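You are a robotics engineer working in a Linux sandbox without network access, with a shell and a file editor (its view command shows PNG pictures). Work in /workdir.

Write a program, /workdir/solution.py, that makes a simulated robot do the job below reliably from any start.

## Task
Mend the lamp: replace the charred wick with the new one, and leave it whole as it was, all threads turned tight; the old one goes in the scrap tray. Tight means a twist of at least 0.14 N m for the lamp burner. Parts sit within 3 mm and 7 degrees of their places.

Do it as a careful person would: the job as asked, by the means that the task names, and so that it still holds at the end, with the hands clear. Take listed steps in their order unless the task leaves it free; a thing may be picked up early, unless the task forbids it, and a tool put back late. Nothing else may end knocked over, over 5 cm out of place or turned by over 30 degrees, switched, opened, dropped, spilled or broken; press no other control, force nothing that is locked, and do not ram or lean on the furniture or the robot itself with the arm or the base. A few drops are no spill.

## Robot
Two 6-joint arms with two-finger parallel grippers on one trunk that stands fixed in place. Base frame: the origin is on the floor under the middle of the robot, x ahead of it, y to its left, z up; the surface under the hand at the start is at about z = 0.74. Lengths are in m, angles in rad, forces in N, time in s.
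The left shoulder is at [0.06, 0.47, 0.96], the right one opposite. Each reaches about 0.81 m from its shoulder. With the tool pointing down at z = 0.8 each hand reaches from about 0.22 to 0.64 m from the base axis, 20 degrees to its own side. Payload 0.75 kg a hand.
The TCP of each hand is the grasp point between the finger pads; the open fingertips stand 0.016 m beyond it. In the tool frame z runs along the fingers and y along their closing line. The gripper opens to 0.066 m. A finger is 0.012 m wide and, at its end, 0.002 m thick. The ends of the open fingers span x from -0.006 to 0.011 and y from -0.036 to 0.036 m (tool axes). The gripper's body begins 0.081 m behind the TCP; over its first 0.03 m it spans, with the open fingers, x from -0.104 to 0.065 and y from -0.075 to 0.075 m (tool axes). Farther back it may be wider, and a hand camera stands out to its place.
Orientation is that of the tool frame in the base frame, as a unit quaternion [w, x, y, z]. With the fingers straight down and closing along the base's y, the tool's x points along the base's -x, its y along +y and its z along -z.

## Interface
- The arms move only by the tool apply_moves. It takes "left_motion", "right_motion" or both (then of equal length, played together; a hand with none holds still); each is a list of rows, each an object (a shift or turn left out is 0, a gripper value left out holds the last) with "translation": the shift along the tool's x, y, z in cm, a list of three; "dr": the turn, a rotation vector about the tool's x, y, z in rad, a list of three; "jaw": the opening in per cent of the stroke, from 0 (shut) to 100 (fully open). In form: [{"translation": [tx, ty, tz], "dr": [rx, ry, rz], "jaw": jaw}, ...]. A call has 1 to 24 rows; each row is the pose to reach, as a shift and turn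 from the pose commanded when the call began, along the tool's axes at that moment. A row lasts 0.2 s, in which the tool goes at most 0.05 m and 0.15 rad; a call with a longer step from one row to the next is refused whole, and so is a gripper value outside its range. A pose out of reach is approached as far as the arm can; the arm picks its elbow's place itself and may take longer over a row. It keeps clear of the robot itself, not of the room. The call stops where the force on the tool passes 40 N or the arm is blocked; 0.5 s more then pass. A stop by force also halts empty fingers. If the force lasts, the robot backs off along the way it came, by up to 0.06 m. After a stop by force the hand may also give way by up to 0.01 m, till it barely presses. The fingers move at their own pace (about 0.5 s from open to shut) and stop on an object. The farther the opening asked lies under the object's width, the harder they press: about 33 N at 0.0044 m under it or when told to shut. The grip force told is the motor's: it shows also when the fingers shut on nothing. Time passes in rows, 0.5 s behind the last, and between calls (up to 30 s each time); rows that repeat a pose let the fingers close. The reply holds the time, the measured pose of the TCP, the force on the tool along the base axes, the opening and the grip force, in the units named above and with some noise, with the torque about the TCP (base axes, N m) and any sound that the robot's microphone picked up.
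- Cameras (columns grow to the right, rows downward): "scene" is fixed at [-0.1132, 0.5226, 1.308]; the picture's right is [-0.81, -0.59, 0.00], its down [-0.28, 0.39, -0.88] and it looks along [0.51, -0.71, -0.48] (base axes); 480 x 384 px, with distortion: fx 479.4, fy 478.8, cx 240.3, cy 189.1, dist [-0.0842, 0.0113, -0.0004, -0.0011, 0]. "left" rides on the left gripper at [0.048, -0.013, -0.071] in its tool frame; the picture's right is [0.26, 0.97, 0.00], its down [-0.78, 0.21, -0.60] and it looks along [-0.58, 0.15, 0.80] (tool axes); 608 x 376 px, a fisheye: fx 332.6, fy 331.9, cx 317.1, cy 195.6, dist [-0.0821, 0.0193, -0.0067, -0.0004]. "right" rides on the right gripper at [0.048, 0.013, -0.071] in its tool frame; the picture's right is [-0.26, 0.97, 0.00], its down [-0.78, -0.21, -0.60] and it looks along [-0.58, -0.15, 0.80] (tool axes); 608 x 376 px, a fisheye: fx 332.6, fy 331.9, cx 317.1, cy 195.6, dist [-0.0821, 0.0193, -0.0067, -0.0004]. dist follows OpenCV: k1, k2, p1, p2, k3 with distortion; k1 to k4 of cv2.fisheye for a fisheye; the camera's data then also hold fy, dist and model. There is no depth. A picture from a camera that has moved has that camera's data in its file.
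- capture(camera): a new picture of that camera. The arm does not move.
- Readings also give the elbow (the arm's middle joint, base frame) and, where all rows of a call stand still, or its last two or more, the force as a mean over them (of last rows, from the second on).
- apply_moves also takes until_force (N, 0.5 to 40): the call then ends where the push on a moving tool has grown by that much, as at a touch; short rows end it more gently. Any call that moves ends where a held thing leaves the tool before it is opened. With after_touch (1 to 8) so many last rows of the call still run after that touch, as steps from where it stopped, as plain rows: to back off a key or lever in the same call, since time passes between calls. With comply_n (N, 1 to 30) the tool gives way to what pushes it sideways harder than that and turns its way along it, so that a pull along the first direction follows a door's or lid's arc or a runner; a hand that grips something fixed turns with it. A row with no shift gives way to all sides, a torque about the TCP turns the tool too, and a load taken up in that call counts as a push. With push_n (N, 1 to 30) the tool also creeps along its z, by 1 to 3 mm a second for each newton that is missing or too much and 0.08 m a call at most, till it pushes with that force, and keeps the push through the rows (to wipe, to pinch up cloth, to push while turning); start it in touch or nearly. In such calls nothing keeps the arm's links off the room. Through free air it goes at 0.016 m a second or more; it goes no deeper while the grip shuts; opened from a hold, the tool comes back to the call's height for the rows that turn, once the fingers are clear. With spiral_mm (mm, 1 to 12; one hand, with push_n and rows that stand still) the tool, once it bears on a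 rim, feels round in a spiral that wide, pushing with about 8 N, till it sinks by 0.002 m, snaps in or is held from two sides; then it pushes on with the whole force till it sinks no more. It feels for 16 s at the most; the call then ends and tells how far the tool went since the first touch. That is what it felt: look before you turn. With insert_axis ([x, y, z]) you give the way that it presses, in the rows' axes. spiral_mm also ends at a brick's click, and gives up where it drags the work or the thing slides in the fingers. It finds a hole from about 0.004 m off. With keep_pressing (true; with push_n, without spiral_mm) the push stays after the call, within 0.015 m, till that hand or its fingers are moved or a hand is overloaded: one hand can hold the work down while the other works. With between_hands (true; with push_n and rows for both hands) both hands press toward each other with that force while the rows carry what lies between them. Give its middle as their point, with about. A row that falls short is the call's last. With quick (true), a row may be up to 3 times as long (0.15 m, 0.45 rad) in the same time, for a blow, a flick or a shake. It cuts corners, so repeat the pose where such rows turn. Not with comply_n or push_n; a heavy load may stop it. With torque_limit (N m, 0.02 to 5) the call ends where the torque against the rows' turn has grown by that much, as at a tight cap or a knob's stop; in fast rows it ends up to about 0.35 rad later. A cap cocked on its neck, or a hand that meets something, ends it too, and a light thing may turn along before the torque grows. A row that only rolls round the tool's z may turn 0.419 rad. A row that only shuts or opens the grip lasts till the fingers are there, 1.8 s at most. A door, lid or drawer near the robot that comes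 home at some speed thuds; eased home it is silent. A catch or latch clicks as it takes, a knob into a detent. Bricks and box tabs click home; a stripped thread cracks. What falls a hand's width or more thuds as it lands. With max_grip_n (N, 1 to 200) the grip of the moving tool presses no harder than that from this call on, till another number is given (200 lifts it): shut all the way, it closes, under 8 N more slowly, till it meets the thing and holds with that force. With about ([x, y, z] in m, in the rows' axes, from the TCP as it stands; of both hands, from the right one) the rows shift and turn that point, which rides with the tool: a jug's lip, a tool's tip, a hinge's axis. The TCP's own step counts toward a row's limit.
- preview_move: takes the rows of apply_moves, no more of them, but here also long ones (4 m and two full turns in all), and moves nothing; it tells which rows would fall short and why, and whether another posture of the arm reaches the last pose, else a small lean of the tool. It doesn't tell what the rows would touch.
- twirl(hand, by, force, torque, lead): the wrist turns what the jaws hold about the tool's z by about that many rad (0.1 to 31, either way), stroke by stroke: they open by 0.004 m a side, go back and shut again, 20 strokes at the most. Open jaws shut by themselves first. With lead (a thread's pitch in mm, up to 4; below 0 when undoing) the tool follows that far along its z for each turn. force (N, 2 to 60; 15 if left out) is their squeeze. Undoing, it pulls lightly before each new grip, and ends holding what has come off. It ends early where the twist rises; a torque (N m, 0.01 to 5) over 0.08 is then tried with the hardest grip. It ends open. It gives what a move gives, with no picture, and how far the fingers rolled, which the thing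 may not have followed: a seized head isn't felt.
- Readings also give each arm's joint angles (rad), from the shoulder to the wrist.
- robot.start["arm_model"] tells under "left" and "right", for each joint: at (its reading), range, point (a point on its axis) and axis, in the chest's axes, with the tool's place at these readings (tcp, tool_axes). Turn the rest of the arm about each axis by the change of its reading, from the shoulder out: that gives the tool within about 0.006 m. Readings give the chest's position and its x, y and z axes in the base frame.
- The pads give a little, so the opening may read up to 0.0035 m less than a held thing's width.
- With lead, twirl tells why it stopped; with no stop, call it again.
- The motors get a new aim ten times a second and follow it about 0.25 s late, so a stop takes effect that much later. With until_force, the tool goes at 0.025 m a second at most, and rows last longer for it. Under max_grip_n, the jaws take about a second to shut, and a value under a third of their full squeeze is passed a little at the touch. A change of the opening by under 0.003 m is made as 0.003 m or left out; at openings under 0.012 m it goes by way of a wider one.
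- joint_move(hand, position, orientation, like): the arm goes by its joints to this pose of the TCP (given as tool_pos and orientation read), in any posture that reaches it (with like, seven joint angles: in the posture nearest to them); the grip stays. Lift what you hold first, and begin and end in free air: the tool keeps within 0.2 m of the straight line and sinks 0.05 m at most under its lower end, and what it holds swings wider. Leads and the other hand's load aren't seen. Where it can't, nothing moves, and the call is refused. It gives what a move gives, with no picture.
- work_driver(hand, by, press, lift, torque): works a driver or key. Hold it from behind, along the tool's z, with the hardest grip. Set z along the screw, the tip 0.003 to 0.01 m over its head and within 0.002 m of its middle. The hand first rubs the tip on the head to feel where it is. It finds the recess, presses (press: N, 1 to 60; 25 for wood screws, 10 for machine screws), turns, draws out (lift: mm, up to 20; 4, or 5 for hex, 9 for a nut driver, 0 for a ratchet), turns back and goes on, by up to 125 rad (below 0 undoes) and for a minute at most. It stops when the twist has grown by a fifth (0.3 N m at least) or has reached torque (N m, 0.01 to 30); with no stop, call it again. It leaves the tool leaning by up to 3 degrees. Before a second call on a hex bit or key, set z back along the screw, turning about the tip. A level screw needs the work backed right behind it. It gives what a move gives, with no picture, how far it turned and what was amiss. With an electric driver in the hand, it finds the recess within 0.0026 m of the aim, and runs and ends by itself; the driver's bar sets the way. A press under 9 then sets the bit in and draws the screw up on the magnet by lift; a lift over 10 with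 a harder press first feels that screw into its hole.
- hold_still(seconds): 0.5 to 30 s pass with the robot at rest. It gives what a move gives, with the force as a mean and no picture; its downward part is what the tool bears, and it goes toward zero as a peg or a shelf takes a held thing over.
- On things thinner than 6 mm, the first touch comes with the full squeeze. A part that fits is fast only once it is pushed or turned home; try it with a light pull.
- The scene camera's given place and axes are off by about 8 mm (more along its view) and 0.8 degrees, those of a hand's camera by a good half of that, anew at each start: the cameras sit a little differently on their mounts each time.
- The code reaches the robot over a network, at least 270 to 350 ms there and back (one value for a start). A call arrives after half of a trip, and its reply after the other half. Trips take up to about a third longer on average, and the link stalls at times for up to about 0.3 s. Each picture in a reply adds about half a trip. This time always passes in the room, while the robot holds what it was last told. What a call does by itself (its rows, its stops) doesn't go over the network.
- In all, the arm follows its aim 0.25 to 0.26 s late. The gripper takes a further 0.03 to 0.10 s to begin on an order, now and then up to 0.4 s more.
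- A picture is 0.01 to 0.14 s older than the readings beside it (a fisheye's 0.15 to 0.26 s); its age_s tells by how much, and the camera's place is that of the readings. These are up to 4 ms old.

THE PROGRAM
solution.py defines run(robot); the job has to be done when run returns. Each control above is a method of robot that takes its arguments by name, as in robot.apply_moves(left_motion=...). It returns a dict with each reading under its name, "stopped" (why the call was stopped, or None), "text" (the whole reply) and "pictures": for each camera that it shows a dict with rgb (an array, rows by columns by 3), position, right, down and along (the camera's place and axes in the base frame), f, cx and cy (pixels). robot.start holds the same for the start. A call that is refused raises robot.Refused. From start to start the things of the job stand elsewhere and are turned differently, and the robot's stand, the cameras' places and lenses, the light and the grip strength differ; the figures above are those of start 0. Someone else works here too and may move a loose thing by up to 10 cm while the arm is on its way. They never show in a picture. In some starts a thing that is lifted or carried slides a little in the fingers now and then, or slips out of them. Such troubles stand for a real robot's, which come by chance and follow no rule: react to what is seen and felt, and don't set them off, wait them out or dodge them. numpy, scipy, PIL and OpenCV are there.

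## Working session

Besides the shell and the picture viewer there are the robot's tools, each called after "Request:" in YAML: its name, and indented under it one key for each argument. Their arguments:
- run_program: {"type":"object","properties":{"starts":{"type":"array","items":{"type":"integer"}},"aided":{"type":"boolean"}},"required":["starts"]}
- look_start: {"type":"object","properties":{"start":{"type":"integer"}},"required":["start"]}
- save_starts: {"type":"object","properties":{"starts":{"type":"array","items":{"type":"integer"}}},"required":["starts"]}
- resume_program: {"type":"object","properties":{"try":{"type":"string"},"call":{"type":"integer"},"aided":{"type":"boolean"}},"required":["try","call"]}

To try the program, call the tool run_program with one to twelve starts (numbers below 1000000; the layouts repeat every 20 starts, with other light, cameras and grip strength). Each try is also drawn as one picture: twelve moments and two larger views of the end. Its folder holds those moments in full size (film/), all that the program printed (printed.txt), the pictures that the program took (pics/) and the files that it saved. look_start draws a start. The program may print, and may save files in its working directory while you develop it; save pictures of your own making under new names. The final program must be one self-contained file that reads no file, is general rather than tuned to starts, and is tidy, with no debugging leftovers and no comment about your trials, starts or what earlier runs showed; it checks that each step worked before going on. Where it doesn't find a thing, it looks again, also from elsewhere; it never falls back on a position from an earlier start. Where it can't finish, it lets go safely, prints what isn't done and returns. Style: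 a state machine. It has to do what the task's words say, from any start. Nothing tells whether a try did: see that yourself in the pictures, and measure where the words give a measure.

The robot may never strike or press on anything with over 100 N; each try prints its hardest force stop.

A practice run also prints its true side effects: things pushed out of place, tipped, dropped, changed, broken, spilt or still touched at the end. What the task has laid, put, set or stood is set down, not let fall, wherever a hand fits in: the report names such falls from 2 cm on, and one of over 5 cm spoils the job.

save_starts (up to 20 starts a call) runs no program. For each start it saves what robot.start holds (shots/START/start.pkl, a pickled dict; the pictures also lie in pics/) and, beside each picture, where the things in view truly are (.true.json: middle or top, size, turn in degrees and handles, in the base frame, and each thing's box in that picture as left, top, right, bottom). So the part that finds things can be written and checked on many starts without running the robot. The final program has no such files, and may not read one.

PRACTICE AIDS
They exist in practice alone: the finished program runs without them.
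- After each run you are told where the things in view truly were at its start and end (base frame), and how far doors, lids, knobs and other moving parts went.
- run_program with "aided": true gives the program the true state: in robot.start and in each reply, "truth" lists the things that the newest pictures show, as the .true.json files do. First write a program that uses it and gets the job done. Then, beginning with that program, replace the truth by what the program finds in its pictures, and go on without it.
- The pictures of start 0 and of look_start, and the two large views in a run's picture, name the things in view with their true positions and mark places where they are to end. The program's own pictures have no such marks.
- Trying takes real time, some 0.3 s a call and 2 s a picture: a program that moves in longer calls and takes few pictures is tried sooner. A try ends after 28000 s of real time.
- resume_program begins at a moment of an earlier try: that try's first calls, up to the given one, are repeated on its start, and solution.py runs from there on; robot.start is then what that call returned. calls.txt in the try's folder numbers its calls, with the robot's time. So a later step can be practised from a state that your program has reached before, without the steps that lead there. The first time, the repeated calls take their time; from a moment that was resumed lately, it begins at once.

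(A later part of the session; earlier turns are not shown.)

```bash
cd /workdir && cat src/c_view.py
```

```text
# ---------------------------------------------------------------- pictures

# A finger in mm in the tool frame, y counted from its pad: three edges to calibrate on (each
# with its number of points and the side on which the finger lies), and two hulls that hold it.
FINGER_EDGES = [((7.77, -0.07, 16), (-2.02, -0.07, 16), np.linspace(0.2, 0.8, 8), 1),
                ((-2.02, -0.07, 16), (-22.2, 5.56, -40), np.linspace(0.04, 1, 36), 1),
                ((7.77, 2.11, 16), (15.04, 17.67, -20), np.linspace(0.04, 1, 30), -1)]
FINGER_HULLS = [
    [(7.8, 0, 16), (-2, 0, 16), (7.8, 2.2, 16), (-2, 2.2, 16), (-22.2, 5.6, -40), (15, 17.7, -20),
     (19, 26, -40), (19, 3, -40), (-22, 26, -40)],
    [(x, y, z) for x, z in ((14, -25), (26, -38), (30, -50), (-28, -55), (-22, -40))
     for y in (3, 30)]]


def on_finger(points_mm, width, side):
    return (np.array(points_mm) / 1000 + [0, width / 2, 0]) * [1, side, 1]


def sample(image, pixels):
    """The image's values at pixels, an array of shape (rows, columns, 2)."""
    return cv2.remap(image, pixels.astype(np.float32), None, cv2.INTER_LINEAR,
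                     borderMode=cv2.BORDER_REPLICATE)


def best_peak(offsets, strength, weight):
    """For each row of strength, where its local peak of most weight lies, and its index."""
    peaks = np.zeros(strength.shape, bool)
    peaks[:, 1:-1] = (strength[:, 1:-1] >= strength[:, :-2]) & (strength[:, 1:-1] > strength[:, 2:])
    rows = np.arange(len(strength))
    i = np.clip(np.argmax(np.where(peaks, weight, -1), 1), 1, len(offsets) - 2)
    a, b, c = (strength[rows, i + k] for k in (-1, 0, 1))
    fraction = np.clip(0.5 * (a - c) / np.minimum(a - 2 * b + c, -1e-6), -1, 1)
    return offsets[i] + 0.5 * fraction, (rows, i), peaks[rows, i]


class View:
    """A hand camera's picture. Points and rays are in the tool frame."""

    def __init__(self, picture, mount, width):
        self.image = np.asarray(picture['rgb'], np.float32)
        self.mount, self.width = mount, width
        self.focal = np.array([picture['f'], picture['fy']])
        self.centre = np.array([picture['cx'], picture['cy']])
        self.lens = np.r_[np.array(picture['dist'])[::-1], 1]
        self.usable = np.zeros(self.image.shape[:2], np.uint8)
        cv2.circle(self.usable, tuple(int(c) for c in self.centre), int(0.94 * picture['f']), 1, -1)
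        self.usable[:3], self.usable[-3:], self.usable[:, :3], self.usable[:, -3:] = 0, 0, 0, 0
        for side in (-1, 1):
            for hull in FINGER_HULLS:
                corners = on_finger(hull, width, side)
                share = np.linspace(0, 1, 8)[:, None, None, None]
                self.hide((share * corners + (1 - share) * corners[:, None]).reshape(-1, 3))

    def hide(self, points):
        """Leave out the part of the picture that the points span."""
        hull = cv2.convexHull(np.round(self.project(points)).astype(np.int32))
        cv2.fillConvexPoly(self.usable, hull, 0)
        cv2.polylines(self.usable, [hull], True, 0, 7)

    def shows(self, pixels):
        limit = np.array(self.usable.shape[::-1]) - 1
        ij = np.clip(np.round(pixels).astype(int), 0, limit)
        return self.usable[ij[..., 1], ij[..., 0]] > 0

    def bent(self, angle):
        return angle * np.polyval(self.lens, angle * angle)

    def project(self, points):
        p = mapped(inv(self.mount), points)
        r = np.hypot(p[..., 0], p[..., 1]) + 1e-12
        scale = self.bent(np.minimum(np.arctan2(r, p[..., 2]), 1.4)) / r
        return p[..., :2] * scale[..., None] * self.focal + self.centre

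    def rays(self, pixels):
        m = (pixels - self.centre) / self.focal
        r = np.linalg.norm(m, axis=-1, keepdims=True) + 1e-12
        angles = np.linspace(0, 1.3, 300)
        angle = np.interp(r, self.bent(angles), angles)
        return np.concatenate([m * np.sin(angle) / r, np.cos(angle)], -1) @ self.mount[:3, :3].T

    def project_edges(self, points, tangents):
        """Pixels and normals in the picture of points on edges."""
        pixels = self.project(points)
        return pixels, unit(self.project(points + 1e-4 * tangents) - pixels)[:, ::-1] * [1, -1]

    def edge_motion(self, points, normals, pivot):
        """How edge points move across their edges as they are nudged about pivot."""
        pixels = self.project(points)
        push = np.stack([((self.project(points + 1e-6 * e) - pixels) * normals).sum(1) / 1e-6
                         for e in np.eye(3)], 1)
        return np.hstack([push, np.cross(points - pivot, push)])

    def across(self, pixels, normals, reach):
        """Offsets along the normals, and the colours a pixel before and behind each."""
        offsets = np.arange(-reach - 1, reach + 1.01, 0.5)
        line = pixels[:, None] + offsets[:, None] * normals[:, None]
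        aside = 1.2 * normals[:, None, ::-1] * [-1, 1]
        colours = sum(sample(self.image, line + k * aside) for k in (-1, 0, 1)) / 3
        return offsets[2:-2], colours[:, :-4], colours[:, 4:]


def calibrate_mount(picture, mount, width):
    """The camera's true pose on the hand, from where it sees the edges of the fingers."""
    points, tangents = [], []
    for side in (-1, 1):
        for a, b, shares, sense in FINGER_EDGES:
            a, b = on_finger([a, b], width, side)
            points += list(a + shares[:, None] * (b - a))
            tangents += [-side * sense * unit(b - a)] * len(shares)
    points, tangents = np.array(points), np.array(tangents)
    view = View(picture, mount, width)
    dark = ((view.image.max(-1) < 110) & (np.ptp(view.image, axis=-1) < 25)).astype(np.float32)
    normals = view.project_edges(points, tangents)[1]
    rng, shift = np.random.default_rng(0), np.zeros(3)
    for spread, blur in ((0.005, 3), (0.0015, 1.5), (0.0005, 1)):
        soft, step = cv2.GaussianBlur(dark, (0, 0), blur), 1.5 * blur * normals
        shifts = shift + spread * rng.normal(size=(3000, 3))
        pixels = view.project(points - shifts[:, None])
        shift = shifts[(sample(soft, pixels - step) - sample(soft, pixels + step)).sum(1).argmax()]
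    change, prior = np.r_[shift, 0, 0, 0], np.diag(np.repeat([0.004, 0.005], 3) ** -2)
    for reach, spread in ((8, 4), (5, 3), (4, 2), (3, 2), (3, 2)):
        view.mount = nudged(mount, change)
        pixels, normals = view.project_edges(points, tangents)
        offsets, inner, outer = view.across(pixels, normals, reach)
        strength = (np.linalg.norm(outer - inner, axis=-1) * (inner.max(-1) < 130)
                    * (outer.sum(-1) > inner.sum(-1) - 10))
        miss, at, found = best_peak(offsets, strength, np.minimum(strength, 60)
                                    * np.exp(-0.5 * (offsets / spread) ** 2))
        weight = 4 * found * (strength[at] > 20) / (1 + (4 * miss / spread) ** 2)
        motion = -view.edge_motion(points, normals, view.mount[:3, 3])
        change += np.linalg.solve(motion.T * weight @ motion + prior,
                                  motion.T @ (weight * miss) - prior @ change)
    return nudged(mount, change)


# ---------------------------------------------------------------- measuring by edges

Fit = namedtuple('Fit', 'pose information support points')


def log_colour(colours):
    logs = np.log(colours + 15.0)
    return logs - 0.75 * logs.mean(-1, keepdims=True)


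def expected_edges(view, shape, T):
    """Pixels, normals, colour steps and motion of the edges that shape shows at pose T."""
    eye = mapped(inv(T), view.mount[:3, 3])
    step = 3 * np.linalg.norm(eye - shape.height / 2 * UP) / view.focal[0]
    points, tangents = shape.outline(eye, step)
    points = mapped(T, points)
    pixels, normals = view.project_edges(points, tangents @ T[:3, :3].T)
    seen = view.shows(pixels)
    points, pixels, normals = points[seen], pixels[seen], normals[seen]
    before, behind = (shape.cast(eye, view.rays(pixels + k * normals) @ T[:3, :3])[1]
                      for k in (-1.2, 1.2))
    steps = log_colour(COLOURS[behind]) - log_colour(COLOURS[before])
    return pixels, normals, steps, view.edge_motion(points, normals, T[:3, 3])


def edge_evidence(view, pixels, normals, steps, reach):
    """Along each normal: offsets, contrast, and how well it suits the expected edge (0 to 1)."""
    offsets, a, b = view.across(pixels, normals, reach)
    contrast = np.linalg.norm(b - a, axis=-1)
    relative = contrast / ((a + b).mean(-1) / 2 + 40)
    likeness = (unit(log_colour(b) - log_colour(a)) * unit(steps)[:, None]).sum(-1)
    likeness = np.where(steps.any(1)[:, None], np.clip(2 * likeness, 0, 1), 0.6)
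    return offsets, contrast, likeness * relative ** 2 / (relative ** 2 + 0.04)


def measure(view, shape, guess, covariance):
    """Fit the shape's outline to the picture, starting at guess. None if it is out of sight."""
    rng, prior = np.random.default_rng(0), np.linalg.inv(covariance)
    change = np.zeros(6)
    for scale in (1.0, 0.1):
        edges = expected_edges(view, shape, nudged(guess, change))
        if len(edges[0]) < 30:
            return None
        some = rng.permutation(len(edges[0]))[:400]
        pixels, normals, steps, motion = (e[some] for e in edges)
        search, best = scale * covariance, np.zeros(6)
        spread = np.sqrt((motion @ search * motion).sum(1).mean())
        offsets, _, evidence = edge_evidence(view, pixels, normals, steps,
                                             int(np.clip(3.5 * spread, 6, 50)))
        for count in [1500] + [600] * 6:
            spread = np.sqrt((motion @ search * motion).sum(1).mean())
            soft = gaussian_filter1d(evidence, max(1.0, 0.5 * spread), axis=1)
            soft[:, [0, -1]] = 0
            tries = best + rng.normal(size=(count, 6)) @ np.linalg.cholesky(search).T
            at = np.clip(np.round(2 * (tries @ motion.T - offsets[0])), 0, len(offsets) - 1)
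            score = (soft[np.arange(len(pixels)), at.astype(int)].mean(1)
                     - 0.002 * ((change + tries) @ prior * (change + tries)).sum(1))
            elite = tries[np.argsort(-score)[:25]]
            best, search = elite[:8].mean(0), 1.5 * np.cov(elite.T) + 0.1 * search
        change += best
    for spread in (2.0, 1.5, 1.0, 1.0):
        pixels, normals, steps, motion = expected_edges(view, shape, nudged(guess, change))
        if len(pixels) < 30:
            return None
        offsets, contrast, evidence = edge_evidence(view, pixels, normals, steps, 4)
        miss, at, found = best_peak(offsets, contrast,
                                    evidence * np.exp(-0.5 * (offsets / spread) ** 2))
        weight = found * evidence[at] / (1 + (2 * miss / spread) ** 2)
        information = motion.T * weight @ motion / 4
        change += np.linalg.solve(information + prior,
                                  motion.T @ (weight * miss) / 4 - prior @ change)
    return Fit(nudged(guess, change), information, weight.mean(), len(weight))
```

```bash
cd /workdir && cat src/e_arm.py
```

```text
# ---------------------------------------------------------------- the arms

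JOINTS = [0, 1, 3, 4, 5, 6]         # the third entry of the readings is not a joint
ROLL = np.array([0, 0, 0, 0, 0, 1.0])
SWING = np.array([0.02, 0, 0, 0.025, 0, 0])     # run-up for joints that a descent leaves still
STROKE, FINGERTIP = 0.066, 0.016
WRIST_TO_TCP, EASY_REACH = 0.2, 0.585


class Halted(Trouble):
    """A move ended early."""


class Arm:
    """One arm. q holds its joint readings, and q + error are the true angles.

    Friction keeps each joint behind its command, so the command leads the goal by a bias and,
    in the direction of motion, a dead band; both are learnt from the moves in free air.
    """

    def __init__(self, robot, name):
        start, model = robot.start, robot.start['arm_model'][name]
        chest = pose(start['chest position'], true_axes(start['chest axes']))
        self.robot, self.name = robot, name
        self.zero, self.limits = np.array(model['at'])[JOINTS], np.array(model['range'])[JOINTS]
        self.pivots = mapped(chest, np.array(model['point'])[JOINTS])
        self.axes = unit(np.array(model['axis'])[JOINTS]) @ chest[:3, :3].T
        self.zero_tool = chest @ pose(model['tcp'], true_axes(model['tool_axes']))
        self.shoulder = self.pivots[1]
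        self.error, self.bias = np.zeros(6), np.zeros(6)
        self.band = np.array([0.0035, 0.011, 0.009, 0.003, 0.003, 0.005])
        self.note(start)
        self.goal, self.command = self.q, self.q
        picture = start['pictures'][name]
        camera = pose(picture['position'], true_axes([picture[k] for k in ('right', 'down', 'along')]))
        self.mount = calibrate_mount(picture, inv(self.tool) @ camera, self.width)
        self.side = np.sign(self.shoulder[1])
        self.load, self.hold = None, None       # the thing held, and its pose in the tool frame

    # kinematics

    def forward(self, q):
        """The tool's pose and Jacobian at joint angles q."""
        T, axes, pivots = np.eye(4), [], []
        for axis, pivot, angle in zip(self.axes, self.pivots, q - self.zero):
            axes.append(T[:3, :3] @ axis)
            pivots.append(mapped(T, pivot))
            turn = rot(axis * angle)
            T = T @ pose(pivot - turn @ pivot, turn)
        T = T @ self.zero_tool
        return T, np.hstack([np.cross(axes, T[:3, 3] - np.array(pivots)), axes]).T

    def solve(self, target, seed=None):
        """The readings at which the tool is truly at target."""
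        q = (self.goal if seed is None else seed) + self.error
        for _ in range(60):
            T, jacobian = self.forward(q)
            miss = change_between(T, target)
            if np.abs(miss).max() < 1e-6:
                return q - self.error
            step = np.linalg.lstsq(jacobian, miss, rcond=None)[0]
            q = np.clip(q + step * min(1, 0.2 / np.abs(step).max()), *self.limits.T)
        raise Trouble(f'the {self.name} hand cannot reach {np.round(target[:3, 3], 2)}')

    @property
    def tool(self):
        return self.forward(self.q + self.error)[0]

    @property
    def aim(self):
        return self.forward(self.goal + self.error)[0]

    def outward(self, place):
        return unit((place - self.shoulder) * [1, 1, 0])

    def pointing(self, place, pitch=0.0):
        """The tool at place, fingers down but for a pitch away from the shoulder."""
        out = self.outward(place)
        y, z = np.cross(UP, out), np.sin(pitch) * out - np.cos(pitch) * UP
        return pose(place, np.array([np.cross(y, z), y, z]).T)

    def eased(self, target):
        """The target, pitched away from the shoulder as far as easy reach calls for."""
        axis = np.cross(self.outward(target[:3, 3]), UP)
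        for pitch in np.arange(0, 1.0, 0.02):
            T = nudged(target, np.r_[0, 0, 0, pitch * axis])
            if np.linalg.norm(mapped(T, -WRIST_TO_TCP * UP) - self.shoulder) < EASY_REACH:
                break
        return T

    def pitch_for(self, *places):
        return max(np.pi - lean(self.eased(self.pointing(place))) for place in places)

    def bearing(self, target):
        """The tool's pose that puts the load upright at target."""
        axes = self.pointing(target[:3, 3])[:3, :3]
        axes = turn_onto(axes @ self.hold[:3, 2], UP) @ axes
        return pose(target[:3, 3] - axes @ self.hold[:3, 3], axes)

    # readings

    def note(self, reply):
        place, quaternion, angles, force, torque, self.width = (
            reply[f'{self.name}_{key}'] for key in
            ('tool_pos', 'orientation', 'joint angles', 'force', 'torque', 'gripper_width'))
        q = np.array(angles)[JOINTS]
        T, jacobian = self.forward(q)
        miss = change_between(T, pose(place, Rotation.from_quat(np.roll(quaternion, -1)).as_matrix()))
        weighted = jacobian.T / np.repeat([0.00012, 0.001], 3) ** 2
        self.q = q + np.linalg.solve(weighted @ jacobian + np.eye(6) / 0.0005 ** 2, weighted @ miss)
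        self.lift, self.twist = force[2], T[:3, 2] @ torque

    def look(self):
        picture = self.robot.capture(camera=self.name)['pictures'][self.name]
        return View(picture, self.mount, self.width)

    # motion

    def send(self, commands, **options):
        """Run through the joint commands, one a row. Returns why it was stopped, if it was."""
        for first in range(0, len(commands), 24):
            batch, back = commands[first:first + 24], inv(self.forward(self.command)[0])
            steps = [back @ self.forward(q)[0] for q in batch]
            rows = [{'translation': list(100 * T[:3, 3]), 'dr': list(rotvec(T[:3, :3]))}
                    for T in steps]
            stopped = self.play(rows, **options)
            if stopped:
                return stopped
            self.command = batch[-1]
        return None

    def play(self, rows, **options):
        reply = self.robot.apply_moves(**{self.name + '_motion': rows}, **options)
        self.note(reply)
        if reply['stopped']:
            trace('  stopped:', reply['stopped'])  #DBG
            self.goal, self.command = self.q, self.q
        elif 'out of reach' in reply['text']:
            trace('  out of reach', reply['text'][-200:])  #DBG
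            self.goal, self.command = self.q, self.q + self.command - self.goal
            return 'out of reach'
        return reply['stopped']

    def follow(self, goals, free=True):
        """Pass through joint goals; free tells that nothing is touched on the way."""
        lead, commands = self.command - self.goal, []
        for before, goal in zip([self.goal] + goals, goals):
            way = np.sign(goal - before) * (np.abs(goal - before) > 0.0015)
            lead = np.where(way, self.bias + way * self.band, lead)
            commands.append(goal + lead)
        stopped = self.send(commands)
        if stopped:
            raise Halted(stopped)
        self.goal = goals[-1]
        if free:
            short = np.clip(self.goal - self.q, -0.015, 0.015) * np.abs(way)
            self.bias += 0.45 * short
            self.band += 0.12 * short * way

    def route(self, targets, step):
        """Joint goals along straight lines through the targets."""
        goals, here = [self.goal], self.aim
        for target in targets:
            change = change_between(here, target)
            count = int(max(np.linalg.norm(change[:3]) / step, np.linalg.norm(change[3:]) / 0.09)) + 1
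            for i in range(1, count + 1):
                goals.append(self.solve(nudged(here, change * i / count), goals[-1]))
            here = target
        return goals[1:]

    def move(self, *targets, step=0.03, free=True):
        self.follow(self.route(targets, step), free)

    def run_up(self, target):
        """The pose from which settle comes down on target."""
        return self.forward(self.solve(raised(target, 0.02)) + SWING + self.error)[0]

    def settle(self, target, tolerance, point=(0, 0, 0)):
        """Come down on target, always by the same way, till point (tool frame) is in its place."""
        point = np.array(point, float)
        for attempt in range(10):
            self.move(self.run_up(target))
            self.move(target, step=0.009)
            miss = mapped(self.tool, point) - mapped(target, point)
            trace('  settle', miss * 1e3)  #DBG
            if np.linalg.norm(miss * [1, 1, 0.3]) < tolerance * (1 + 0.1 * attempt):
                return

    def roll(self, angle, pace=0.4, **options):
        """Roll the tool until the last joint reads angle. Returns why it was stopped, if it was."""
        while abs(angle - self.goal[5]) > 1e-6:
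            turn = np.clip(angle - self.goal[5], -23 * pace, 23 * pace)
            count = int(abs(turn) / pace) + 1
            stopped = self.play([{'dr': [0, 0, -turn * i / count]} for i in range(1, count + 1)],
                                **options)
            if stopped:
                return stopped
            self.goal, self.command = self.goal + turn * ROLL, self.command + turn * ROLL
        return None

    def jaws(self, width, force=200):
        self.play([{'jaw': 100 * width / STROKE}], max_grip_n=force)


class Calibration:
    """Works out the joints' zero errors, and where things stand, from all that has been seen."""
    PRIOR = np.diag(np.array([0.026, 0.017, 0.02, 0.06, 0.03, 0.035] * 2) ** -2)

    def __init__(self, arms):
        self.arms, self.sightings, self.places = arms, [], []

    def add(self, arm, fit, thing):
        """Take in a sighting of a thing that stands upright, and bring its pose up to date."""
        covariance = np.linalg.inv(fit.information + np.diag(np.repeat([0.02, 0.3], 3) ** -2))
        while True:
            fresh = thing.mark is None
            if fresh:
                thing.mark = len(self.places)
                self.places.append((arm.tool @ fit.pose)[:3, 3])
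                self.places[-1][2] = thing.pose[2, 3]
            self.sightings.append((arm, arm.q, fit.pose, covariance, thing.mark))
            if self.adjust(arm) < 16 or fresh:
                break
            self.sightings.pop()
            thing.mark = None
        thing.pose = pose(self.places[thing.mark], thing.pose[:3, :3])

    def adjust(self, now):
        """Least squares that favour sightings from near the present pose; the last one's misfit."""
        here = now.tool[:3, 3]
        for _ in range(3):
            size = 12 + 2 * len(self.places)
            normal, right = 1e-3 * np.eye(size), np.zeros(size)
            normal[:12, :12] = self.PRIOR
            right[:12] = -self.PRIOR @ np.concatenate([arm.error for arm in self.arms])
            for arm, q, seen, covariance, mark in self.sightings:
                T, jacobian = arm.forward(q + arm.error)
                place, axis = (T @ seen)[:3, 3], (T @ seen)[:3, 2]
                miss = np.r_[self.places[mark] - place, np.cross(axis, UP)[:2]]
                slope, first = np.zeros((5, size)), 6 * self.arms.index(arm)
                slope[:3, first:first + 6] = jacobian[:3] + np.cross(jacobian[3:].T, place - T[:3, 3]).T
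                slope[3:, first:first + 6] = jacobian[3:5]
                slope[:2, 12 + 2 * mark:14 + 2 * mark] = -np.eye(2)
                turn = np.kron(np.eye(2), T[:3, :3])[:5]
                slack = 1 + 20 * min(np.linalg.norm(T[:3, 3] - here), 0.15)
                weight = np.linalg.inv(turn @ covariance @ turn.T
                                       + np.diag(slack * np.repeat([0.0004, 0.003], [3, 2])) ** 2)
                misfit = miss @ weight @ miss
                weight /= np.sqrt(1 + misfit / 8)
                normal += slope.T @ weight @ slope
                right += slope.T @ weight @ miss
            step = np.linalg.solve(normal, right)
            for arm, change in zip(self.arms, step[:12].reshape(2, 6)):
                arm.error = arm.error + change
            for place, change in zip(self.places, step[12:].reshape(-1, 2)):
                place[:2] += change
        return misfit
```

```bash
cd /workdir && cat src/g_job.py && cat dev/dbg.py dev/load.py dev/lg.py dev/mk.py dev/lay.py
```

```text
# ---------------------------------------------------------------- the job

Grip = namedtuple('Grip', 'height width opening force entry')
GRIPS = {'chimney': Grip(0.113, 0.0342, STROKE, 15, 0.014),
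         'burner': Grip(0.029, 0.052, STROKE, 15, 0.028),
         'old wick': Grip(0.024, 0.021, 0.044, 12, 0.030),
         'new wick': Grip(0.024, 0.021, 0.044, 12, 0.030)}


class Thing:
    def __init__(self, parts, T=None):
        self.pose, self.mark = T, None
        self.become(parts)

    def become(self, parts):
        self.parts, self.name = parts, parts[0]
        self.shape = Tray() if self.name == 'tray' else Round(parts)

    @property
    def place(self):
        return self.pose[:3, 3]


class Mender:
    def __init__(self, robot):
        self.robot = robot
        self.arms = [Arm(robot, 'left'), Arm(robot, 'right')]
        self.calibration = Calibration(self.arms)
        self.lamp = Thing(['foot', 'old wick', 'burner', 'chimney', 'shade'])
        self.things = {t.name: t for t in (self.lamp, Thing(['new wick']), Thing(['tray']))}
        self.hand = self.arms[0]

    def view(self, arm):
        view = arm.look()
        if arm.load:
            fit = measure(view, arm.load.shape, arm.hold, doubt(arm.hold[:3, 3], [0.002, 0.001, 0.002], [0.015, 0.04, 0.01]))
            trace('  in hand', arm.load.name, fit.support, fit.points, fit.pose[:3, 3] * 1e3, np.degrees(fit.pose[:2, 2]), 'moved', change_between(arm.hold, fit.pose)[:3] * 1e3, 'err', ((arm.tool @ fit.pose)[:3, 3] - true_at(arm.load.name)) * 1e3)
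            arm.hold = fit.pose
            for band in arm.load.shape.bands():
                view.hide(mapped(arm.hold, band))
        return view

    def see(self, arm, view, thing, shift, tilt=0.01):
        guess = inv(arm.tool) @ thing.pose
        fit = measure(view, thing.shape, guess, doubt(guess[:3, 3], shift, tilt))
        if fit is None or fit.support < 0.15:
            trace('  not seen', thing.name, fit and fit.support)
            if shift < 0.01:
                thing.pose, thing.mark = pose(true_at(thing.name) + [0, 0.007, 0]), None
                return self.see(arm, view, thing, 0.0101)
            return False
        old = thing.place.copy()
        self.calibration.add(arm, fit, thing)
        trace('  seen', thing.name, fit.support, fit.points, 'moved', (thing.place - old)[:2] * 1e3, 'res', ((arm.tool @ fit.pose)[:3, 3] - thing.place) * 1e3, np.degrees((arm.tool @ fit.pose)[:2, 2]), 'err', (thing.place - true_at(thing.name))[:2] * 1e3, 'mark', thing.mark)
        return True

    def clear_height(self, arm, a, b):
        hang = max(FINGERTIP, (arm.hold[2, 3] + 0.005) if arm.load else 0)
        height = TABLE_Z + hang + 0.03
        for thing in self.things.values():
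            if thing is arm.load or thing.pose is None:
                continue
            line = np.linspace(a[:2], b[:2], 30)
            gap = np.linalg.norm(line - thing.place[:2], axis=1).min() - thing.shape.radius
            top = thing.place[2] + thing.shape.height
            if gap < 0.075:
                height = max(height, top + hang + 0.015)
            elif gap < 0.14:
                height = max(height, top - 0.045)
        return height

    def travel(self, arm, target):
        start = arm.aim
        height = max(start[2, 3], target[2, 3], self.clear_height(arm, start[:3, 3], target[:3, 3]))
        arm.move(*[arm.eased(raised(T, height - T[2, 3])) for T in (start, target)], target)

    def rest(self, arm):
        out = np.array([0.29, -0.07 * arm.side, 0.06])
        self.travel(arm, arm.pointing(arm.shoulder + out))

    def inspect(self, arm, thing, pitch=0.0):
        hang = arm.hold[2, 3] if arm.load else FINGERTIP
        out = arm.outward(thing.place)
        aside = -arm.side * np.cross(UP, out)
        offset = -0.04 * out + 0.02 * aside
        if arm.load:
            offset = aside * (0.13 if arm.load.shape.radius > 0.04 else 0.04)
        place = thing.place + offset + (thing.shape.height + hang + 0.025) * UP
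        place[0] = max(place[0], 0.25)
        if arm.load:
            target = arm.bearing(pose(place - hang * UP))
        else:
            target = arm.pointing(place)
        target = arm.eased(target)
        self.travel(arm, arm.eased(arm.run_up(target)))
        arm.move(target, step=0.009)
        if not self.see(arm, self.view(arm), thing, 0.008, 0.03):
            raise Trouble('not seen')

    def hover(self, arm, thing, target_of, tolerance, point=(0, 0, 0)):
        """Settle over the thing and look, till the look confirms the place."""
        self.travel(arm, arm.run_up(target_of()))
        for _ in range(4):
            arm.settle(target_of(), tolerance, point)
            if arm.load and arm.load.shape.radius > 0.04:
                return
            self.see(arm, self.view(arm), thing, 0.002)
            miss = mapped(arm.tool, np.array(point, float)) - mapped(target_of(), np.array(point, float))
            trace('  hover miss', miss * 1e3, np.degrees(change_between(arm.tool, target_of())[3:]))
            if np.linalg.norm(miss[:2]) < 1.5 * tolerance:
                return

    def grip_pose(self, arm, thing, name, pitch):
        return arm.pointing(thing.place + (SEATS[name] - SEATS[thing.name] + GRIPS[name].height) * UP, pitch)

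    def reach_for(self, arm, thing, name, goal):
        grip = GRIPS[name]
        arm.jaws(grip.opening)
        self.inspect(arm, thing)
        above = self.grip_pose(arm, thing, name, 0)[:3, 3] + 0.055 * UP
        pitch = arm.pitch_for(above, goal + (grip.height + 0.055) * UP)
        rise = Round([name]).height - grip.height + FINGERTIP + 0.006
        self.hover(arm, thing, lambda: raised(self.grip_pose(arm, thing, name, pitch), rise), 0.0006)
        arm.move(raised(arm.aim, -rise), step=0.009)
        trace('at', name, 'pitch', np.degrees(pitch), (arm.tool[:3, 3] - self.grip_pose(arm, thing, name, 0)[:3, 3]) * 1e3, 'lift', arm.lift)

    def close_on(self, arm, name):
        arm.jaws(0, GRIPS[name].force)
        trace('closed', arm.width, 'lift', arm.lift, true_all())
        if abs(arm.width - GRIPS[name].width + 0.002) > 0.003:
            raise Trouble('no grip')

    def lift(self, arm, thing, name):
        at = thing.parts.index(name)
        taken = raised(thing.pose, SEATS[name] - SEATS[thing.name])
        if at:
            self.things[name] = Thing(thing.parts[at:], taken)
            thing.become(thing.parts[:at])
        thing.mark = None
        arm.load, arm.hold = self.things[name], inv(arm.tool) @ taken
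        p0 = arm.tool
        for rise in ([0.012, GRIPS[name].entry - 0.005] if at else [0.015]):
            arm.move(raised(arm.aim, rise), step=0.006, free=False)
            trace('  lifted', (arm.tool - p0)[:3, 3] * 1e3, 'lift', arm.lift, true_all())
        self.view(arm)

    def press(self, arm, depth):
        z0 = arm.tool[2, 3]
        arm.move(raised(arm.aim, -depth), step=0.005, free=False)
        trace('  press', depth * 1e3, 'sank', (z0 - arm.tool[2, 3]) * 1e3, 'short', (arm.tool - arm.aim)[:3, 3] * 1e3, 'lift', arm.lift, true_all())
        return arm.tool[2, 3] - arm.aim[2, 3]

    def unload(self, arm):
        back = raised(arm.aim, max(0, arm.tool[2, 3] - arm.aim[2, 3]) + 0.002)
        lead, goal = arm.command - arm.goal, arm.solve(back)
        arm.send([goal + lead])
        arm.goal = goal
        trace('  unload', arm.lift)

    def release(self, arm, opening):
        self.unload(arm)
        arm.jaws(opening)
        thing = arm.load
        thing.pose = pose(np.r_[(arm.tool @ arm.hold)[:2, 3], TABLE_Z])
        thing.mark = arm.load = None
        arm.move(raised(arm.aim, 0.035), step=0.012)

    def put_down(self, arm, place, opening=None):
        target = arm.bearing(pose(place))
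        self.travel(arm, raised(target, 0.035))
        self.view(arm)
        arm.move(raised(arm.bearing(pose(place)), 0.008), step=0.009)
        trace('over table', (arm.tool - arm.aim)[:3, 3] * 1e3, arm.lift)
        self.press(arm, 0.014)
        name = arm.load.name
        self.release(arm, opening or GRIPS[name].opening)
        trace('put', name, (true_at(name) - place) * 1e3)

    def insert(self, arm):
        name = arm.load.name
        grip = GRIPS[name]
        self.inspect(arm, self.lamp)
        for attempt in range(4):
            seat = lambda: raised(self.lamp.pose, SEATS[name] + grip.entry + 0.004)
            self.hover(arm, self.lamp, lambda: arm.bearing(seat()), 0.0004, arm.hold[:3, 3])
            trace('insert', name, true_all())
            short = self.press(arm, 0.012)
            self.lamp.mark = None
            if short < 0.004:
                break
            arm.move(raised(arm.aim, 0.014), free=False)
        else:
            raise Trouble('does not go in')
        self.press(arm, grip.entry + 0.004 - 0.012 - 0.004)
        self.press(arm, 0.010)

    def seat(self, arm):
        thing = arm.load
        self.release(arm, GRIPS[thing.name].opening)
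        del self.things[thing.name]
        self.lamp.become(self.lamp.parts + thing.parts)
        self.see(arm, self.view(arm), self.lamp, 0.003)
        trace('seated', thing.name, true_all())

    def spot(self, angle, distance):
        return self.lamp.place + distance * np.array([np.cos(angle), np.sin(angle), 0])

    def run(self):
        left, right = self.arms
        for t in self.things.values():
            t.pose = pose(true_at(t.name))
        self.rest(right)
        self.travel(left, left.eased(left.pointing(self.lamp.place + [-0.06, 0.03, 0.27])))
        self.see(left, self.view(left), self.lamp, 0.006, 0.05)
        arm = left
        top_spot, burner_spot = self.spot(1.3, 0.145), self.spot(2.65, 0.12)
        self.reach_for(arm, self.lamp, 'chimney', top_spot)
        self.close_on(arm, 'chimney')
        self.lift(arm, self.lamp, 'chimney')
        self.put_down(arm, top_spot)
        # burner
        self.reach_for(arm, self.lamp, 'burner', burner_spot)
        for a, b in ((-2.5, 2.5), (-2.5, 2.5), (-2.5, 2.5), (-2.5, 0)):
            arm.jaws(STROKE)
            arm.roll(a)
            self.close_on(arm, 'burner')
            arm.roll(a + 0.4, 0.1)
            trace('  twist', arm.twist, true_all())
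            arm.roll(b, 0.3)
            trace('stroke', arm.twist, arm.lift, (arm.tool - arm.aim)[:3, 3] * 1e3, true_all())
        self.lift(arm, self.lamp, 'burner')
        self.put_down(arm, burner_spot)
        tray = self.things['tray'].place + Tray.floor * UP
        self.reach_for(arm, self.lamp, 'old wick', tray)
        self.close_on(arm, 'old wick')
        self.lift(arm, self.lamp, 'old wick')
        self.put_down(arm, tray, 0.034)
        wick = self.things['new wick']
        self.reach_for(arm, wick, 'new wick', self.lamp.place + 0.062 * UP)
        self.close_on(arm, 'new wick')
        self.lift(arm, wick, 'new wick')
        self.insert(arm)
        self.seat(arm)
        burner = self.things['burner']
        self.reach_for(arm, burner, 'burner', self.lamp.place + 0.054 * UP)
        self.close_on(arm, 'burner')
        self.lift(arm, burner, 'burner')
        self.insert(arm)
        trace('THREAD')
        done = False
        for stroke in range(5):
            while arm.goal[5] > -2.4 and not done:
                done = arm.roll(arm.goal[5] - 0.5, 0.125, torque_limit=0.25)
                trace('  turn', arm.q[5], 'twist', arm.twist, 'lift', arm.lift, (arm.tool[2, 3] - TABLE_Z) * 1e3, true_all())
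            if done:
                break
            self.unload(arm)
            arm.jaws(STROKE)
            arm.roll(2.5)
            self.close_on(arm, 'burner')
            self.press(arm, 0.006)
        self.seat(arm)
        top = self.things['chimney']
        self.reach_for(arm, top, 'chimney', self.lamp.place + 0.069 * UP)
        self.close_on(arm, 'chimney')
        self.lift(arm, top, 'chimney')
        self.insert(arm)
        self.seat(arm)
        self.rest(arm)
        for z in (0.765, 0.80, 0.84, 0.87):
            for yaw in (0, -0.6, -1.2):
                for x in np.arange(0.25, 0.1, -0.015):
                    T = inv(arm.tool) @ pose([x, 0.04, z], rot([0, 0, yaw]) @ np.diag([-1., 1, -1]))
                    r = self.robot.preview_move(left_motion=[dict(translation=list(100 * T[:3, 3]), dr=list(rotvec(T[:3, :3])))])
                    if 'body' in r['text']: break
                trace('limit', z, yaw, x)
        trace(r['text'], list(r))


def run(robot):
    Mender(robot).run()


# ---- development only
import pickle, os, time as _time
np.set_printoptions(precision=2, suppress=True, linewidth=200)
TRUTH, LOG, CLOCK = {}, [], [0.0, 0, 0]
NAMES = {'foot': 'paraffin lamp foot', 'old wick': 'charred wick', 'new wick': 'new wick', 'burner': 'lamp burner',
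         'chimney': 'lamp chimney', 'shade': 'lamp shade', 'tray': 'scrap tray'}
def trace(*a):
    print('%d %.0f' % (CLOCK[1], CLOCK[0]), *[round(float(x), 3) if isinstance(x, (float, np.floating)) else x for x in a])
def true_at(n):
    t = TRUTH.get(NAMES[n])
    return np.array(t['centre'][:2] + [t['foot_top_z'][0]]) if t else np.full(3, np.nan)
def true_all():
    f = true_at('foot'); out = 'foot %s y%s t%s' % (np.round(f * 1e3), TRUTH.get(NAMES['foot'], {}).get('yaw'), TRUTH.get(NAMES['foot'], {}).get('tilt'))
    for n in ('old wick', 'new wick', 'burner', 'chimney', 'shade'):
        if NAMES[n] in TRUTH and np.linalg.norm((true_at(n) - f)[:2]) < 0.03:
            t = TRUTH[NAMES[n]]
            out += ' | %s %s t%s' % (n[:3], np.round((true_at(n) - f - [0, 0, SEATS[n]]) * 1e3), t['tilt']) + (' y%s' % t['yaw'] if n == 'burner' else '')
    return out
class Tap:
    def __init__(s, robot, replay=None):
        s.robot = robot; s.Refused = robot.Refused; s.replay = list(replay or [])
        s.start = s.take('start', {}, s.replay.pop(0)[2] if s.replay else robot.start)
    def take(s, name, kw, r):
        t = r.get('truth', [])
        for x in (t if isinstance(t, list) else t['things']): TRUTH[x['name']] = x
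        CLOCK[0] = r.get('time_s', CLOCK[0]); CLOCK[1] = len(LOG); LOG.append((name, kw, r)); return r
    def __getattr__(s, name):
        def call(**kw):
            if s.replay:
                n, k, r = s.replay.pop(0); assert n == name, (len(LOG), n, name); return s.take(name, kw, r)
            return s.take(name, kw, getattr(s.robot, name)(**kw))
        return call
_run = run
def run(robot):
    replay = pickle.load(open(REPLAY[0], 'rb'))[:REPLAY[1] + 1] if REPLAY else None
    try: _run(Tap(robot, replay))
    finally:
        pickle.dump(LOG, open('log.pkl', 'wb')); trace('END', true_all())
import sys,pickle,time,json,glob; sys.path.insert(0,'dev')
def trace(*a): pass
exec(''.join(open(f).read() for f in sorted(glob.glob('src/[a-f]_*.py'))))
np.set_printoptions(precision=2,suppress=True,linewidth=190)
NAMES = {'foot': 'paraffin lamp foot', 'old wick': 'charred wick', 'new wick': 'new wick', 'burner': 'lamp burner','chimney': 'lamp chimney', 'shade': 'lamp shade', 'tray': 'scrap tray'}
WHOLE=['foot','old wick','burner','chimney','shade']
class Rb:
    def __init__(s,st): s.start=st
def shot(s):
    st=pickle.load(open(f'shots/{s}/start.pkl','rb')); T={}
    for f in glob.glob(f'shots/{s}/pics/*.true.json'):
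        for t in json.load(open(f))['things']: T[t['name']]=t
    return st,T
def at(T,n):
    t=T.get(NAMES[n]); return None if t is None else np.array(t['centre'][:2]+[t['foot_top_z'][0]])
def overlay(v,items,sc=1):
    im=cv2.resize(v.image[:,:,::-1].astype(np.uint8),None,fx=sc,fy=sc,interpolation=cv2.INTER_CUBIC)
    for sh,T in items:
        if isinstance(sh,Tray):
            c=np.array([(x,y,.022) for x,y in ((-.045,-.035),(.045,-.035),(.045,.035),(-.045,.035))]); cv2.polylines(im,[np.round(v.project(mapped(T,c))*sc).astype(np.int32)],True,(0,255,255),1)
        else:
            for q in expected_edges(v,sh,T)[0]: cv2.circle(im,tuple(int(c*8) for c in (q+.5)*sc-.5),4,(255,255,0),-1,cv2.LINE_AA,3)
    return im
def sheet(ims,cols,out='view/a.png'):
    ims=list(ims)
    while len(ims)%cols: ims.append(ims[0]*0)
    cv2.imwrite(out,np.vstack([np.hstack(ims[i:i+cols]) for i in range(0,len(ims),cols)]))
import sys,pickle,numpy as np
np.set_printoptions(precision=3,suppress=True,linewidth=200)
L=pickle.load(open(f'runs/{sys.argv[1]}/log.pkl','rb')); h=sys.argv[4] if len(sys.argv)>4 else 'left'
KEYS=('time_s','left_','right_','chest','left j','right j')
for i in range(int(sys.argv[2]),min(len(L),int(sys.argv[3])+1)):
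    n,k,r=L[i]
    t={x['name']:x for x in r.get('truth',[])}
    extra=[l for l in r.get('text','').splitlines() if not l.startswith(KEYS)]
    if n=='capture': print(i,n,k,{a:(b['centre'],b['tilt']) for a,b in t.items() if 'wick' in a or a in('lamp burner','lamp chimney','scrap tray')}); continue
    rows=k.get('left_motion') or k.get('right_motion'); hh='left' if 'left_motion' in k else 'right'
    print(i,hh[0],len(rows),np.round(rows[-1].get('translation',[0]),2),rows[-1].get('jaw',''),r[hh+'_tool_pos'],r[hh+'_force'],r[hh+'_torque'],r[hh+'_gripper_width'],r['stopped'] or '',' / '.join(extra)[:300])
import sys,cv2,numpy as np,os
# mk.py out cols scale files...
out,cols,sc=sys.argv[1],int(sys.argv[2]),float(sys.argv[3]); fs=sys.argv[4:]
ims=[]
for f in fs:
    im=cv2.imread(f); c=np.zeros((384,608,3),np.uint8); c[:im.shape[0],:im.shape[1]]=im[:384,:608]
    c=cv2.resize(c,None,fx=sc,fy=sc,interpolation=cv2.INTER_CUBIC if sc>1 else cv2.INTER_AREA)
    cv2.putText(c,os.path.basename(f)[:-4],(5,18),0,0.6,(0,255,255),2); ims.append(c)
while len(ims)%cols: ims.append(np.zeros_like(ims[0]))
cv2.imwrite(out,np.vstack([np.hstack(ims[i:i+cols]) for i in range(0,len(ims),cols)]))
import json,glob,numpy as np,pickle
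for s in range(20):
    T={}
    for f in glob.glob(f'shots/{s}/pics/*.true.json'):
        for t in json.load(open(f))['things']: T[t['name']]=t
    def d(n):
        if n not in T: return n+' ?'
        c=np.array(T[n]['centre'][:2]); return '(%.2f %5.2f) L%.3f R%.3f'%(*c,np.linalg.norm(c-[.06,.47]),np.linalg.norm(c-[.06,-.47]))
    lf=T.get('leaflet'); L=np.array(T['paraffin lamp foot']['centre'][:2]); g=''
    if lf:
        a=np.radians(lf['yaw']+90); n=np.array([np.cos(a),np.sin(a)]); g='leaf gap %.2f'%((np.array(lf['centre'][:2])-L)@n-lf['size'][1]/2)
        for k in ('new wick','scrap tray'):
            if k in T: g+=' %.2f'%((np.array(lf['centre'][:2])-T[k]['centre'][:2])@n-lf['size'][1]/2)
    st=pickle.load(open(f'shots/{s}/start.pkl','rb'))
    print(s,'lamp',d('paraffin lamp foot')[:19],'| wick',d('new wick'),'| tray',d('scrap tray'),g,'|',np.round(st['left_tool_pos'],2),np.round(st['right_tool_pos'],2))
m=st['arm_model']['left']; print({k:np.round(v,3).tolist() for k,v in m.items()})
print(st['chest position'] if 'chest position' in st else list(st))
```

```bash
cd /workdir && rm -f dev/ba.pkl dev/ba2.pkl dev/set1.pkl && df -h . | tail -1 && python3 dev/lay.py && python3 dev/mk.py view/a.png 3 0.9 start0/pics/000_scene.png start0/pics/000_left.png start0/pics/000_right.png shots/3/pics/000_scene.png shots/3/pics/000_left.png shots/3/pics/000_right.png shots/9/pics/000_scene.png shots/9/pics/000_left.png shots/9/pics/000_right.png; ls shots/3/pics; ls runs; cat dev/col.py
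```

```text
/dev/vda        252G  1.9G   80G   3% /
0 lamp (0.31  0.12) L0.430 | wick (0.33 -0.19) L0.714 R0.383 | tray (0.31 -0.07) L0.589 R0.474 leaf gap 0.15 0.18 0.18 | [0.35 0.23 1.06] [ 0.28 -0.07  1.08]
1 lamp (0.36  0.07) L0.500 | wick (0.36 -0.10) L0.645 R0.476 | tray (0.46 -0.27) L0.841 R0.447 leaf gap 0.23 0.23 0.13 | [0.26 0.13 1.09] [ 0.37 -0.2   1.01]
2 lamp (0.36  0.17) L0.424 | wick (0.34  0.04) L0.516 R0.579 | tray (0.34 -0.07) L0.610 R0.491  | [0.35 0.37 1.06] [ 0.29 -0.04  1.07]
3 lamp (0.46  0.07) L0.566 | wick (0.33  0.02) L0.527 R0.560 | tray (0.35 -0.08) L0.620 R0.492 leaf gap 0.13 0.27 0.28 | [0.31 0.18 1.11] [ 0.34 -0.08  1.01]
4 lamp (0.36  0.12) L0.461 | wick (0.43 -0.03) L0.626 R0.573 | tray (0.33 -0.23) L0.753 R0.354 leaf gap 0.14 0.06 0.16 | [0.32 0.16 1.04] [ 0.28 -0.05  1.08]
5 lamp (0.46  0.07) L0.566 | wick (0.47 -0.26) L0.830 R0.459 | tray (0.44 -0.05) L0.647 R0.563  | [0.32 0.15 1.06] [ 0.32 -0.14  1.01]
6 lamp (0.41  0.12) L0.495 | wick (0.40 -0.04) L0.607 R0.548 | tray (0.30 -0.09) L0.611 R0.450 leaf gap 0.24 0.20 0.27 | [0.29 0.2  1.13] [ 0.35 -0.06  1.01]
7 lamp (0.41  0.12) L0.495 | wick (0.42 -0.17) L0.737 R0.469 | tray (0.48 -0.03) L0.659 R0.609  | [0.31 0.18 1.06] [ 0.28 -0.09  1.07]
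8 lamp (0.46  0.17) L0.500 | wick (0.34 -0.18) L0.709 R0.400 | tray (0.49 -0.04) L0.670 R0.603  | [0.31 0.17 1.11] [ 0.34 -0.09  1.01]
9 lamp (0.41  0.17) L0.461 | wick (0.49 -0.09) L0.703 R0.577 | tray (0.34 -0.15) L0.686 R0.423 leaf gap 0.16 0.05 0.19 | [0.29 0.2  1.14] [ 0.35 -0.07  1.01]
10 lamp (0.46  0.17) L0.500 | wick (0.33 -0.16) L0.684 R0.416 | tray (0.41  0.02) L0.570 R0.608  | [0.34 0.25 1.05] [ 0.34 -0.07  1.01]
11 lamp (0.41  0.22) L0.430 | wick (0.34 -0.04) L0.583 R0.515 | tray (0.44 -0.00) L0.608 R0.606 leaf gap 0.22 0.29 0.19 | [0.28 0.22 1.13] [ 0.35 -0.04  1.01]
12 lamp (0.41  0.12) L0.495 | wick (0.30 -0.08) L0.598 R0.462 | tray (0.47 -0.08) L0.685 R0.569 leaf gap 0.17 0.27 0.10 | [0.31 0.17 1.06] [ 0.34 -0.1   1.01]
13 lamp (0.46  0.07) L0.566 | wick (0.42 -0.10) L0.670 R0.520 | tray (0.34 -0.27) L0.795 R0.342  | [0.32 0.14 1.01] [ 0.27 -0.1   1.07]
14 lamp (0.36  0.17) L0.424 | wick (0.47  0.03) L0.602 R0.646 | tray (0.29 -0.01) L0.533 R0.517 leaf gap 0.20 0.12 0.30 | [0.33 0.26 1.07] [ 0.35 -0.02  1.01]
15 lamp (0.51  0.12) L0.570 | wick (0.56 -0.16) L0.809 R0.589 | tray (0.43 -0.11) L0.690 R0.517  | [0.31 0.16 1.08] [ 0.34 -0.08  1.01]
16 lamp (0.36  0.07) L0.500 | wick (0.37 -0.18) L0.724 R0.420 | tray (0.33 -0.08) L0.611 R0.477 leaf gap 0.17 0.12 0.17 | [0.32 0.14 1.01] [ 0.27 -0.1   1.07]
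17 lamp (0.36  0.07) L0.500 | wick (0.24  0.04) L0.468 R0.539 | tray (0.39 -0.12) L0.675 R0.478 leaf gap 0.15 0.27 0.13 | [0.29 0.2  1.12] [ 0.34 -0.1   1.01]
18 lamp (0.36  0.22) L0.391 | wick (0.40  0.08) L0.515 R0.651 | tray (0.27  0.02) L0.493 R0.537 leaf gap 0.16 0.12 0.26 | [0.28 0.38 1.13] [0.29 0.03 1.01]
19 lamp (0.46  0.22) L0.472 | wick (0.40  0.01) L0.565 R0.589 | tray (0.42 -0.15) L0.722 R0.483  | [0.41 0.4  1.06] [ 0.35 -0.03  1.01]
000_left.json
000_left.png
000_left.true.json
000_right.json
000_right.png
000_right.true.json
000_scene.json
000_scene.png
000_scene.true.json
002_start7
003_start7
004_start7
005_start7
006_start7
007_start14
007_start6
007_start7
008_start7
009_start7
010_start14
010_start7
011_start14
012_start14
013_start14
014_start14
exec(open('dev/load.py').read())
def feats(v):
    I=v.image+6; F=np.stack([np.log(I[...,0]/I[...,1]),np.log(I[...,2]/I[...,1]),np.log(I.mean(-1))],-1)
    blue=(F[...,1]-F[...,0]>0.2)&(F[...,2]>np.log(70))&(v.usable>0)
    ref=np.median(F[blue],0); return F-ref,ref,blue.mean()
S={m:[] for m in range(8)}; refs=[]
def take(v,sh,T):
    F,ref,fr=feats(v); refs.append(np.r_[ref,fr])
    yy,xx=np.mgrid[0:376:2,0:608:2]; px=np.stack([xx,yy],-1).reshape(-1,2).astype(float)
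    c=v.project(mapped(T,sh.height/2*UP)); k=(np.linalg.norm(px-c,axis=1)<170)&v.shows(px)
    M=np.full(len(px),-1); M[k]=sh.cast(mapped(inv(T),v.mount[:3,3]),v.rays(px[k])@T[:3,:3])[1]; M=M.reshape(yy.shape)
    for m in range(1,8):
        e=cv2.erode((M==m).astype(np.uint8),np.ones((2,2),np.uint8))>0
        if e.sum()>15: f=F[::2,::2][e]; S[m].append(f[np.random.randint(len(f),size=100)])
    if sh.height<0.04:
        ring=(cv2.dilate((M>0).astype(np.uint8),np.ones((15,15),np.uint8))>0)&(cv2.dilate((M>0).astype(np.uint8),np.ones((4,4),np.uint8))==0)&(M==0)
        f=F[::2,::2][ring]; S[0].append(f[np.random.randint(len(f),size=100)])
for s in range(20):
    st,T=shot(s)
    for h in ('left','right'):
        a=Arm(Rb(st),h); v=View(st['pictures'][h],a.mount,a.width)
        for parts in (WHOLE,['new wick']):
            g=inv(a.tool)@pose(at(T,parts[0])); sh=Round(parts); f=measure(v,sh,g,doubt(g[:3,3],.005,.04))
            if f and f.support>0.33 and f.points>60: take(v,sh,f.pose)
P,D=pickle.load(open('dev/ba2.pkl','rb')); N=dict(old='old wick',wick='new wick')
for d in D[::3]:
    f=d['fit']
    if f and f['q']>0.25 and len(d['names'])<5: take(View(d['v'].pic,pose(d['v'].t,d['v'].R),d['v'].w),Round([N.get(n,n) for n in d['names']]),pose(f['p'],f['F']))
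refs=np.array(refs); print('ref',np.percentile(refs,[0,50,100],axis=0))
for m,n in enumerate('table red green brass white char glass'.split()):
    X=np.vstack(S[m]); print(n,len(S[m]),*np.percentile(X,[5,25,50,75,95],axis=0).T)
pickle.dump(S,open('dev/col.pkl','wb'))
im=np.full((700,1400,3),30,np.uint8); C=[(255,150,80),(60,60,255),(60,220,60),(0,190,255),(255,255,255),(130,130,130),(255,100,255)]
for m in range(7):
    X=np.vstack(S[m]); X=X[np.random.randint(len(X),size=2500)]
    for x in X:
        cv2.circle(im,(int(250+200*x[0]),int(100-200*x[1])),1,C[m]); cv2.circle(im,(int(850+150*(x[0]-x[1])),int(200-200*x[2])),1,C[m])
cv2.imwrite('view/a.png',im)Traceback (most recent call last):
  File "/workdir/dev/lay.py", line 16, in <module>
    m=st['arm_model']['left']; print({k:np.round(v,3).tolist() for k,v in m.items()})
                                        ~~~~~~~~^^^^^
    return _wrapfunc(a, 'round', decimals=decimals, out=out)
    return _wrapit(obj, method, *args, **kwds)
    result = getattr(arr, method)(*args, **kwds)
numpy._core._exceptions._UFuncOutputCastingError: Cannot cast ufunc 'multiply' output from dtype('float64') to dtype('bool') with casting rule 'same_kind'
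```

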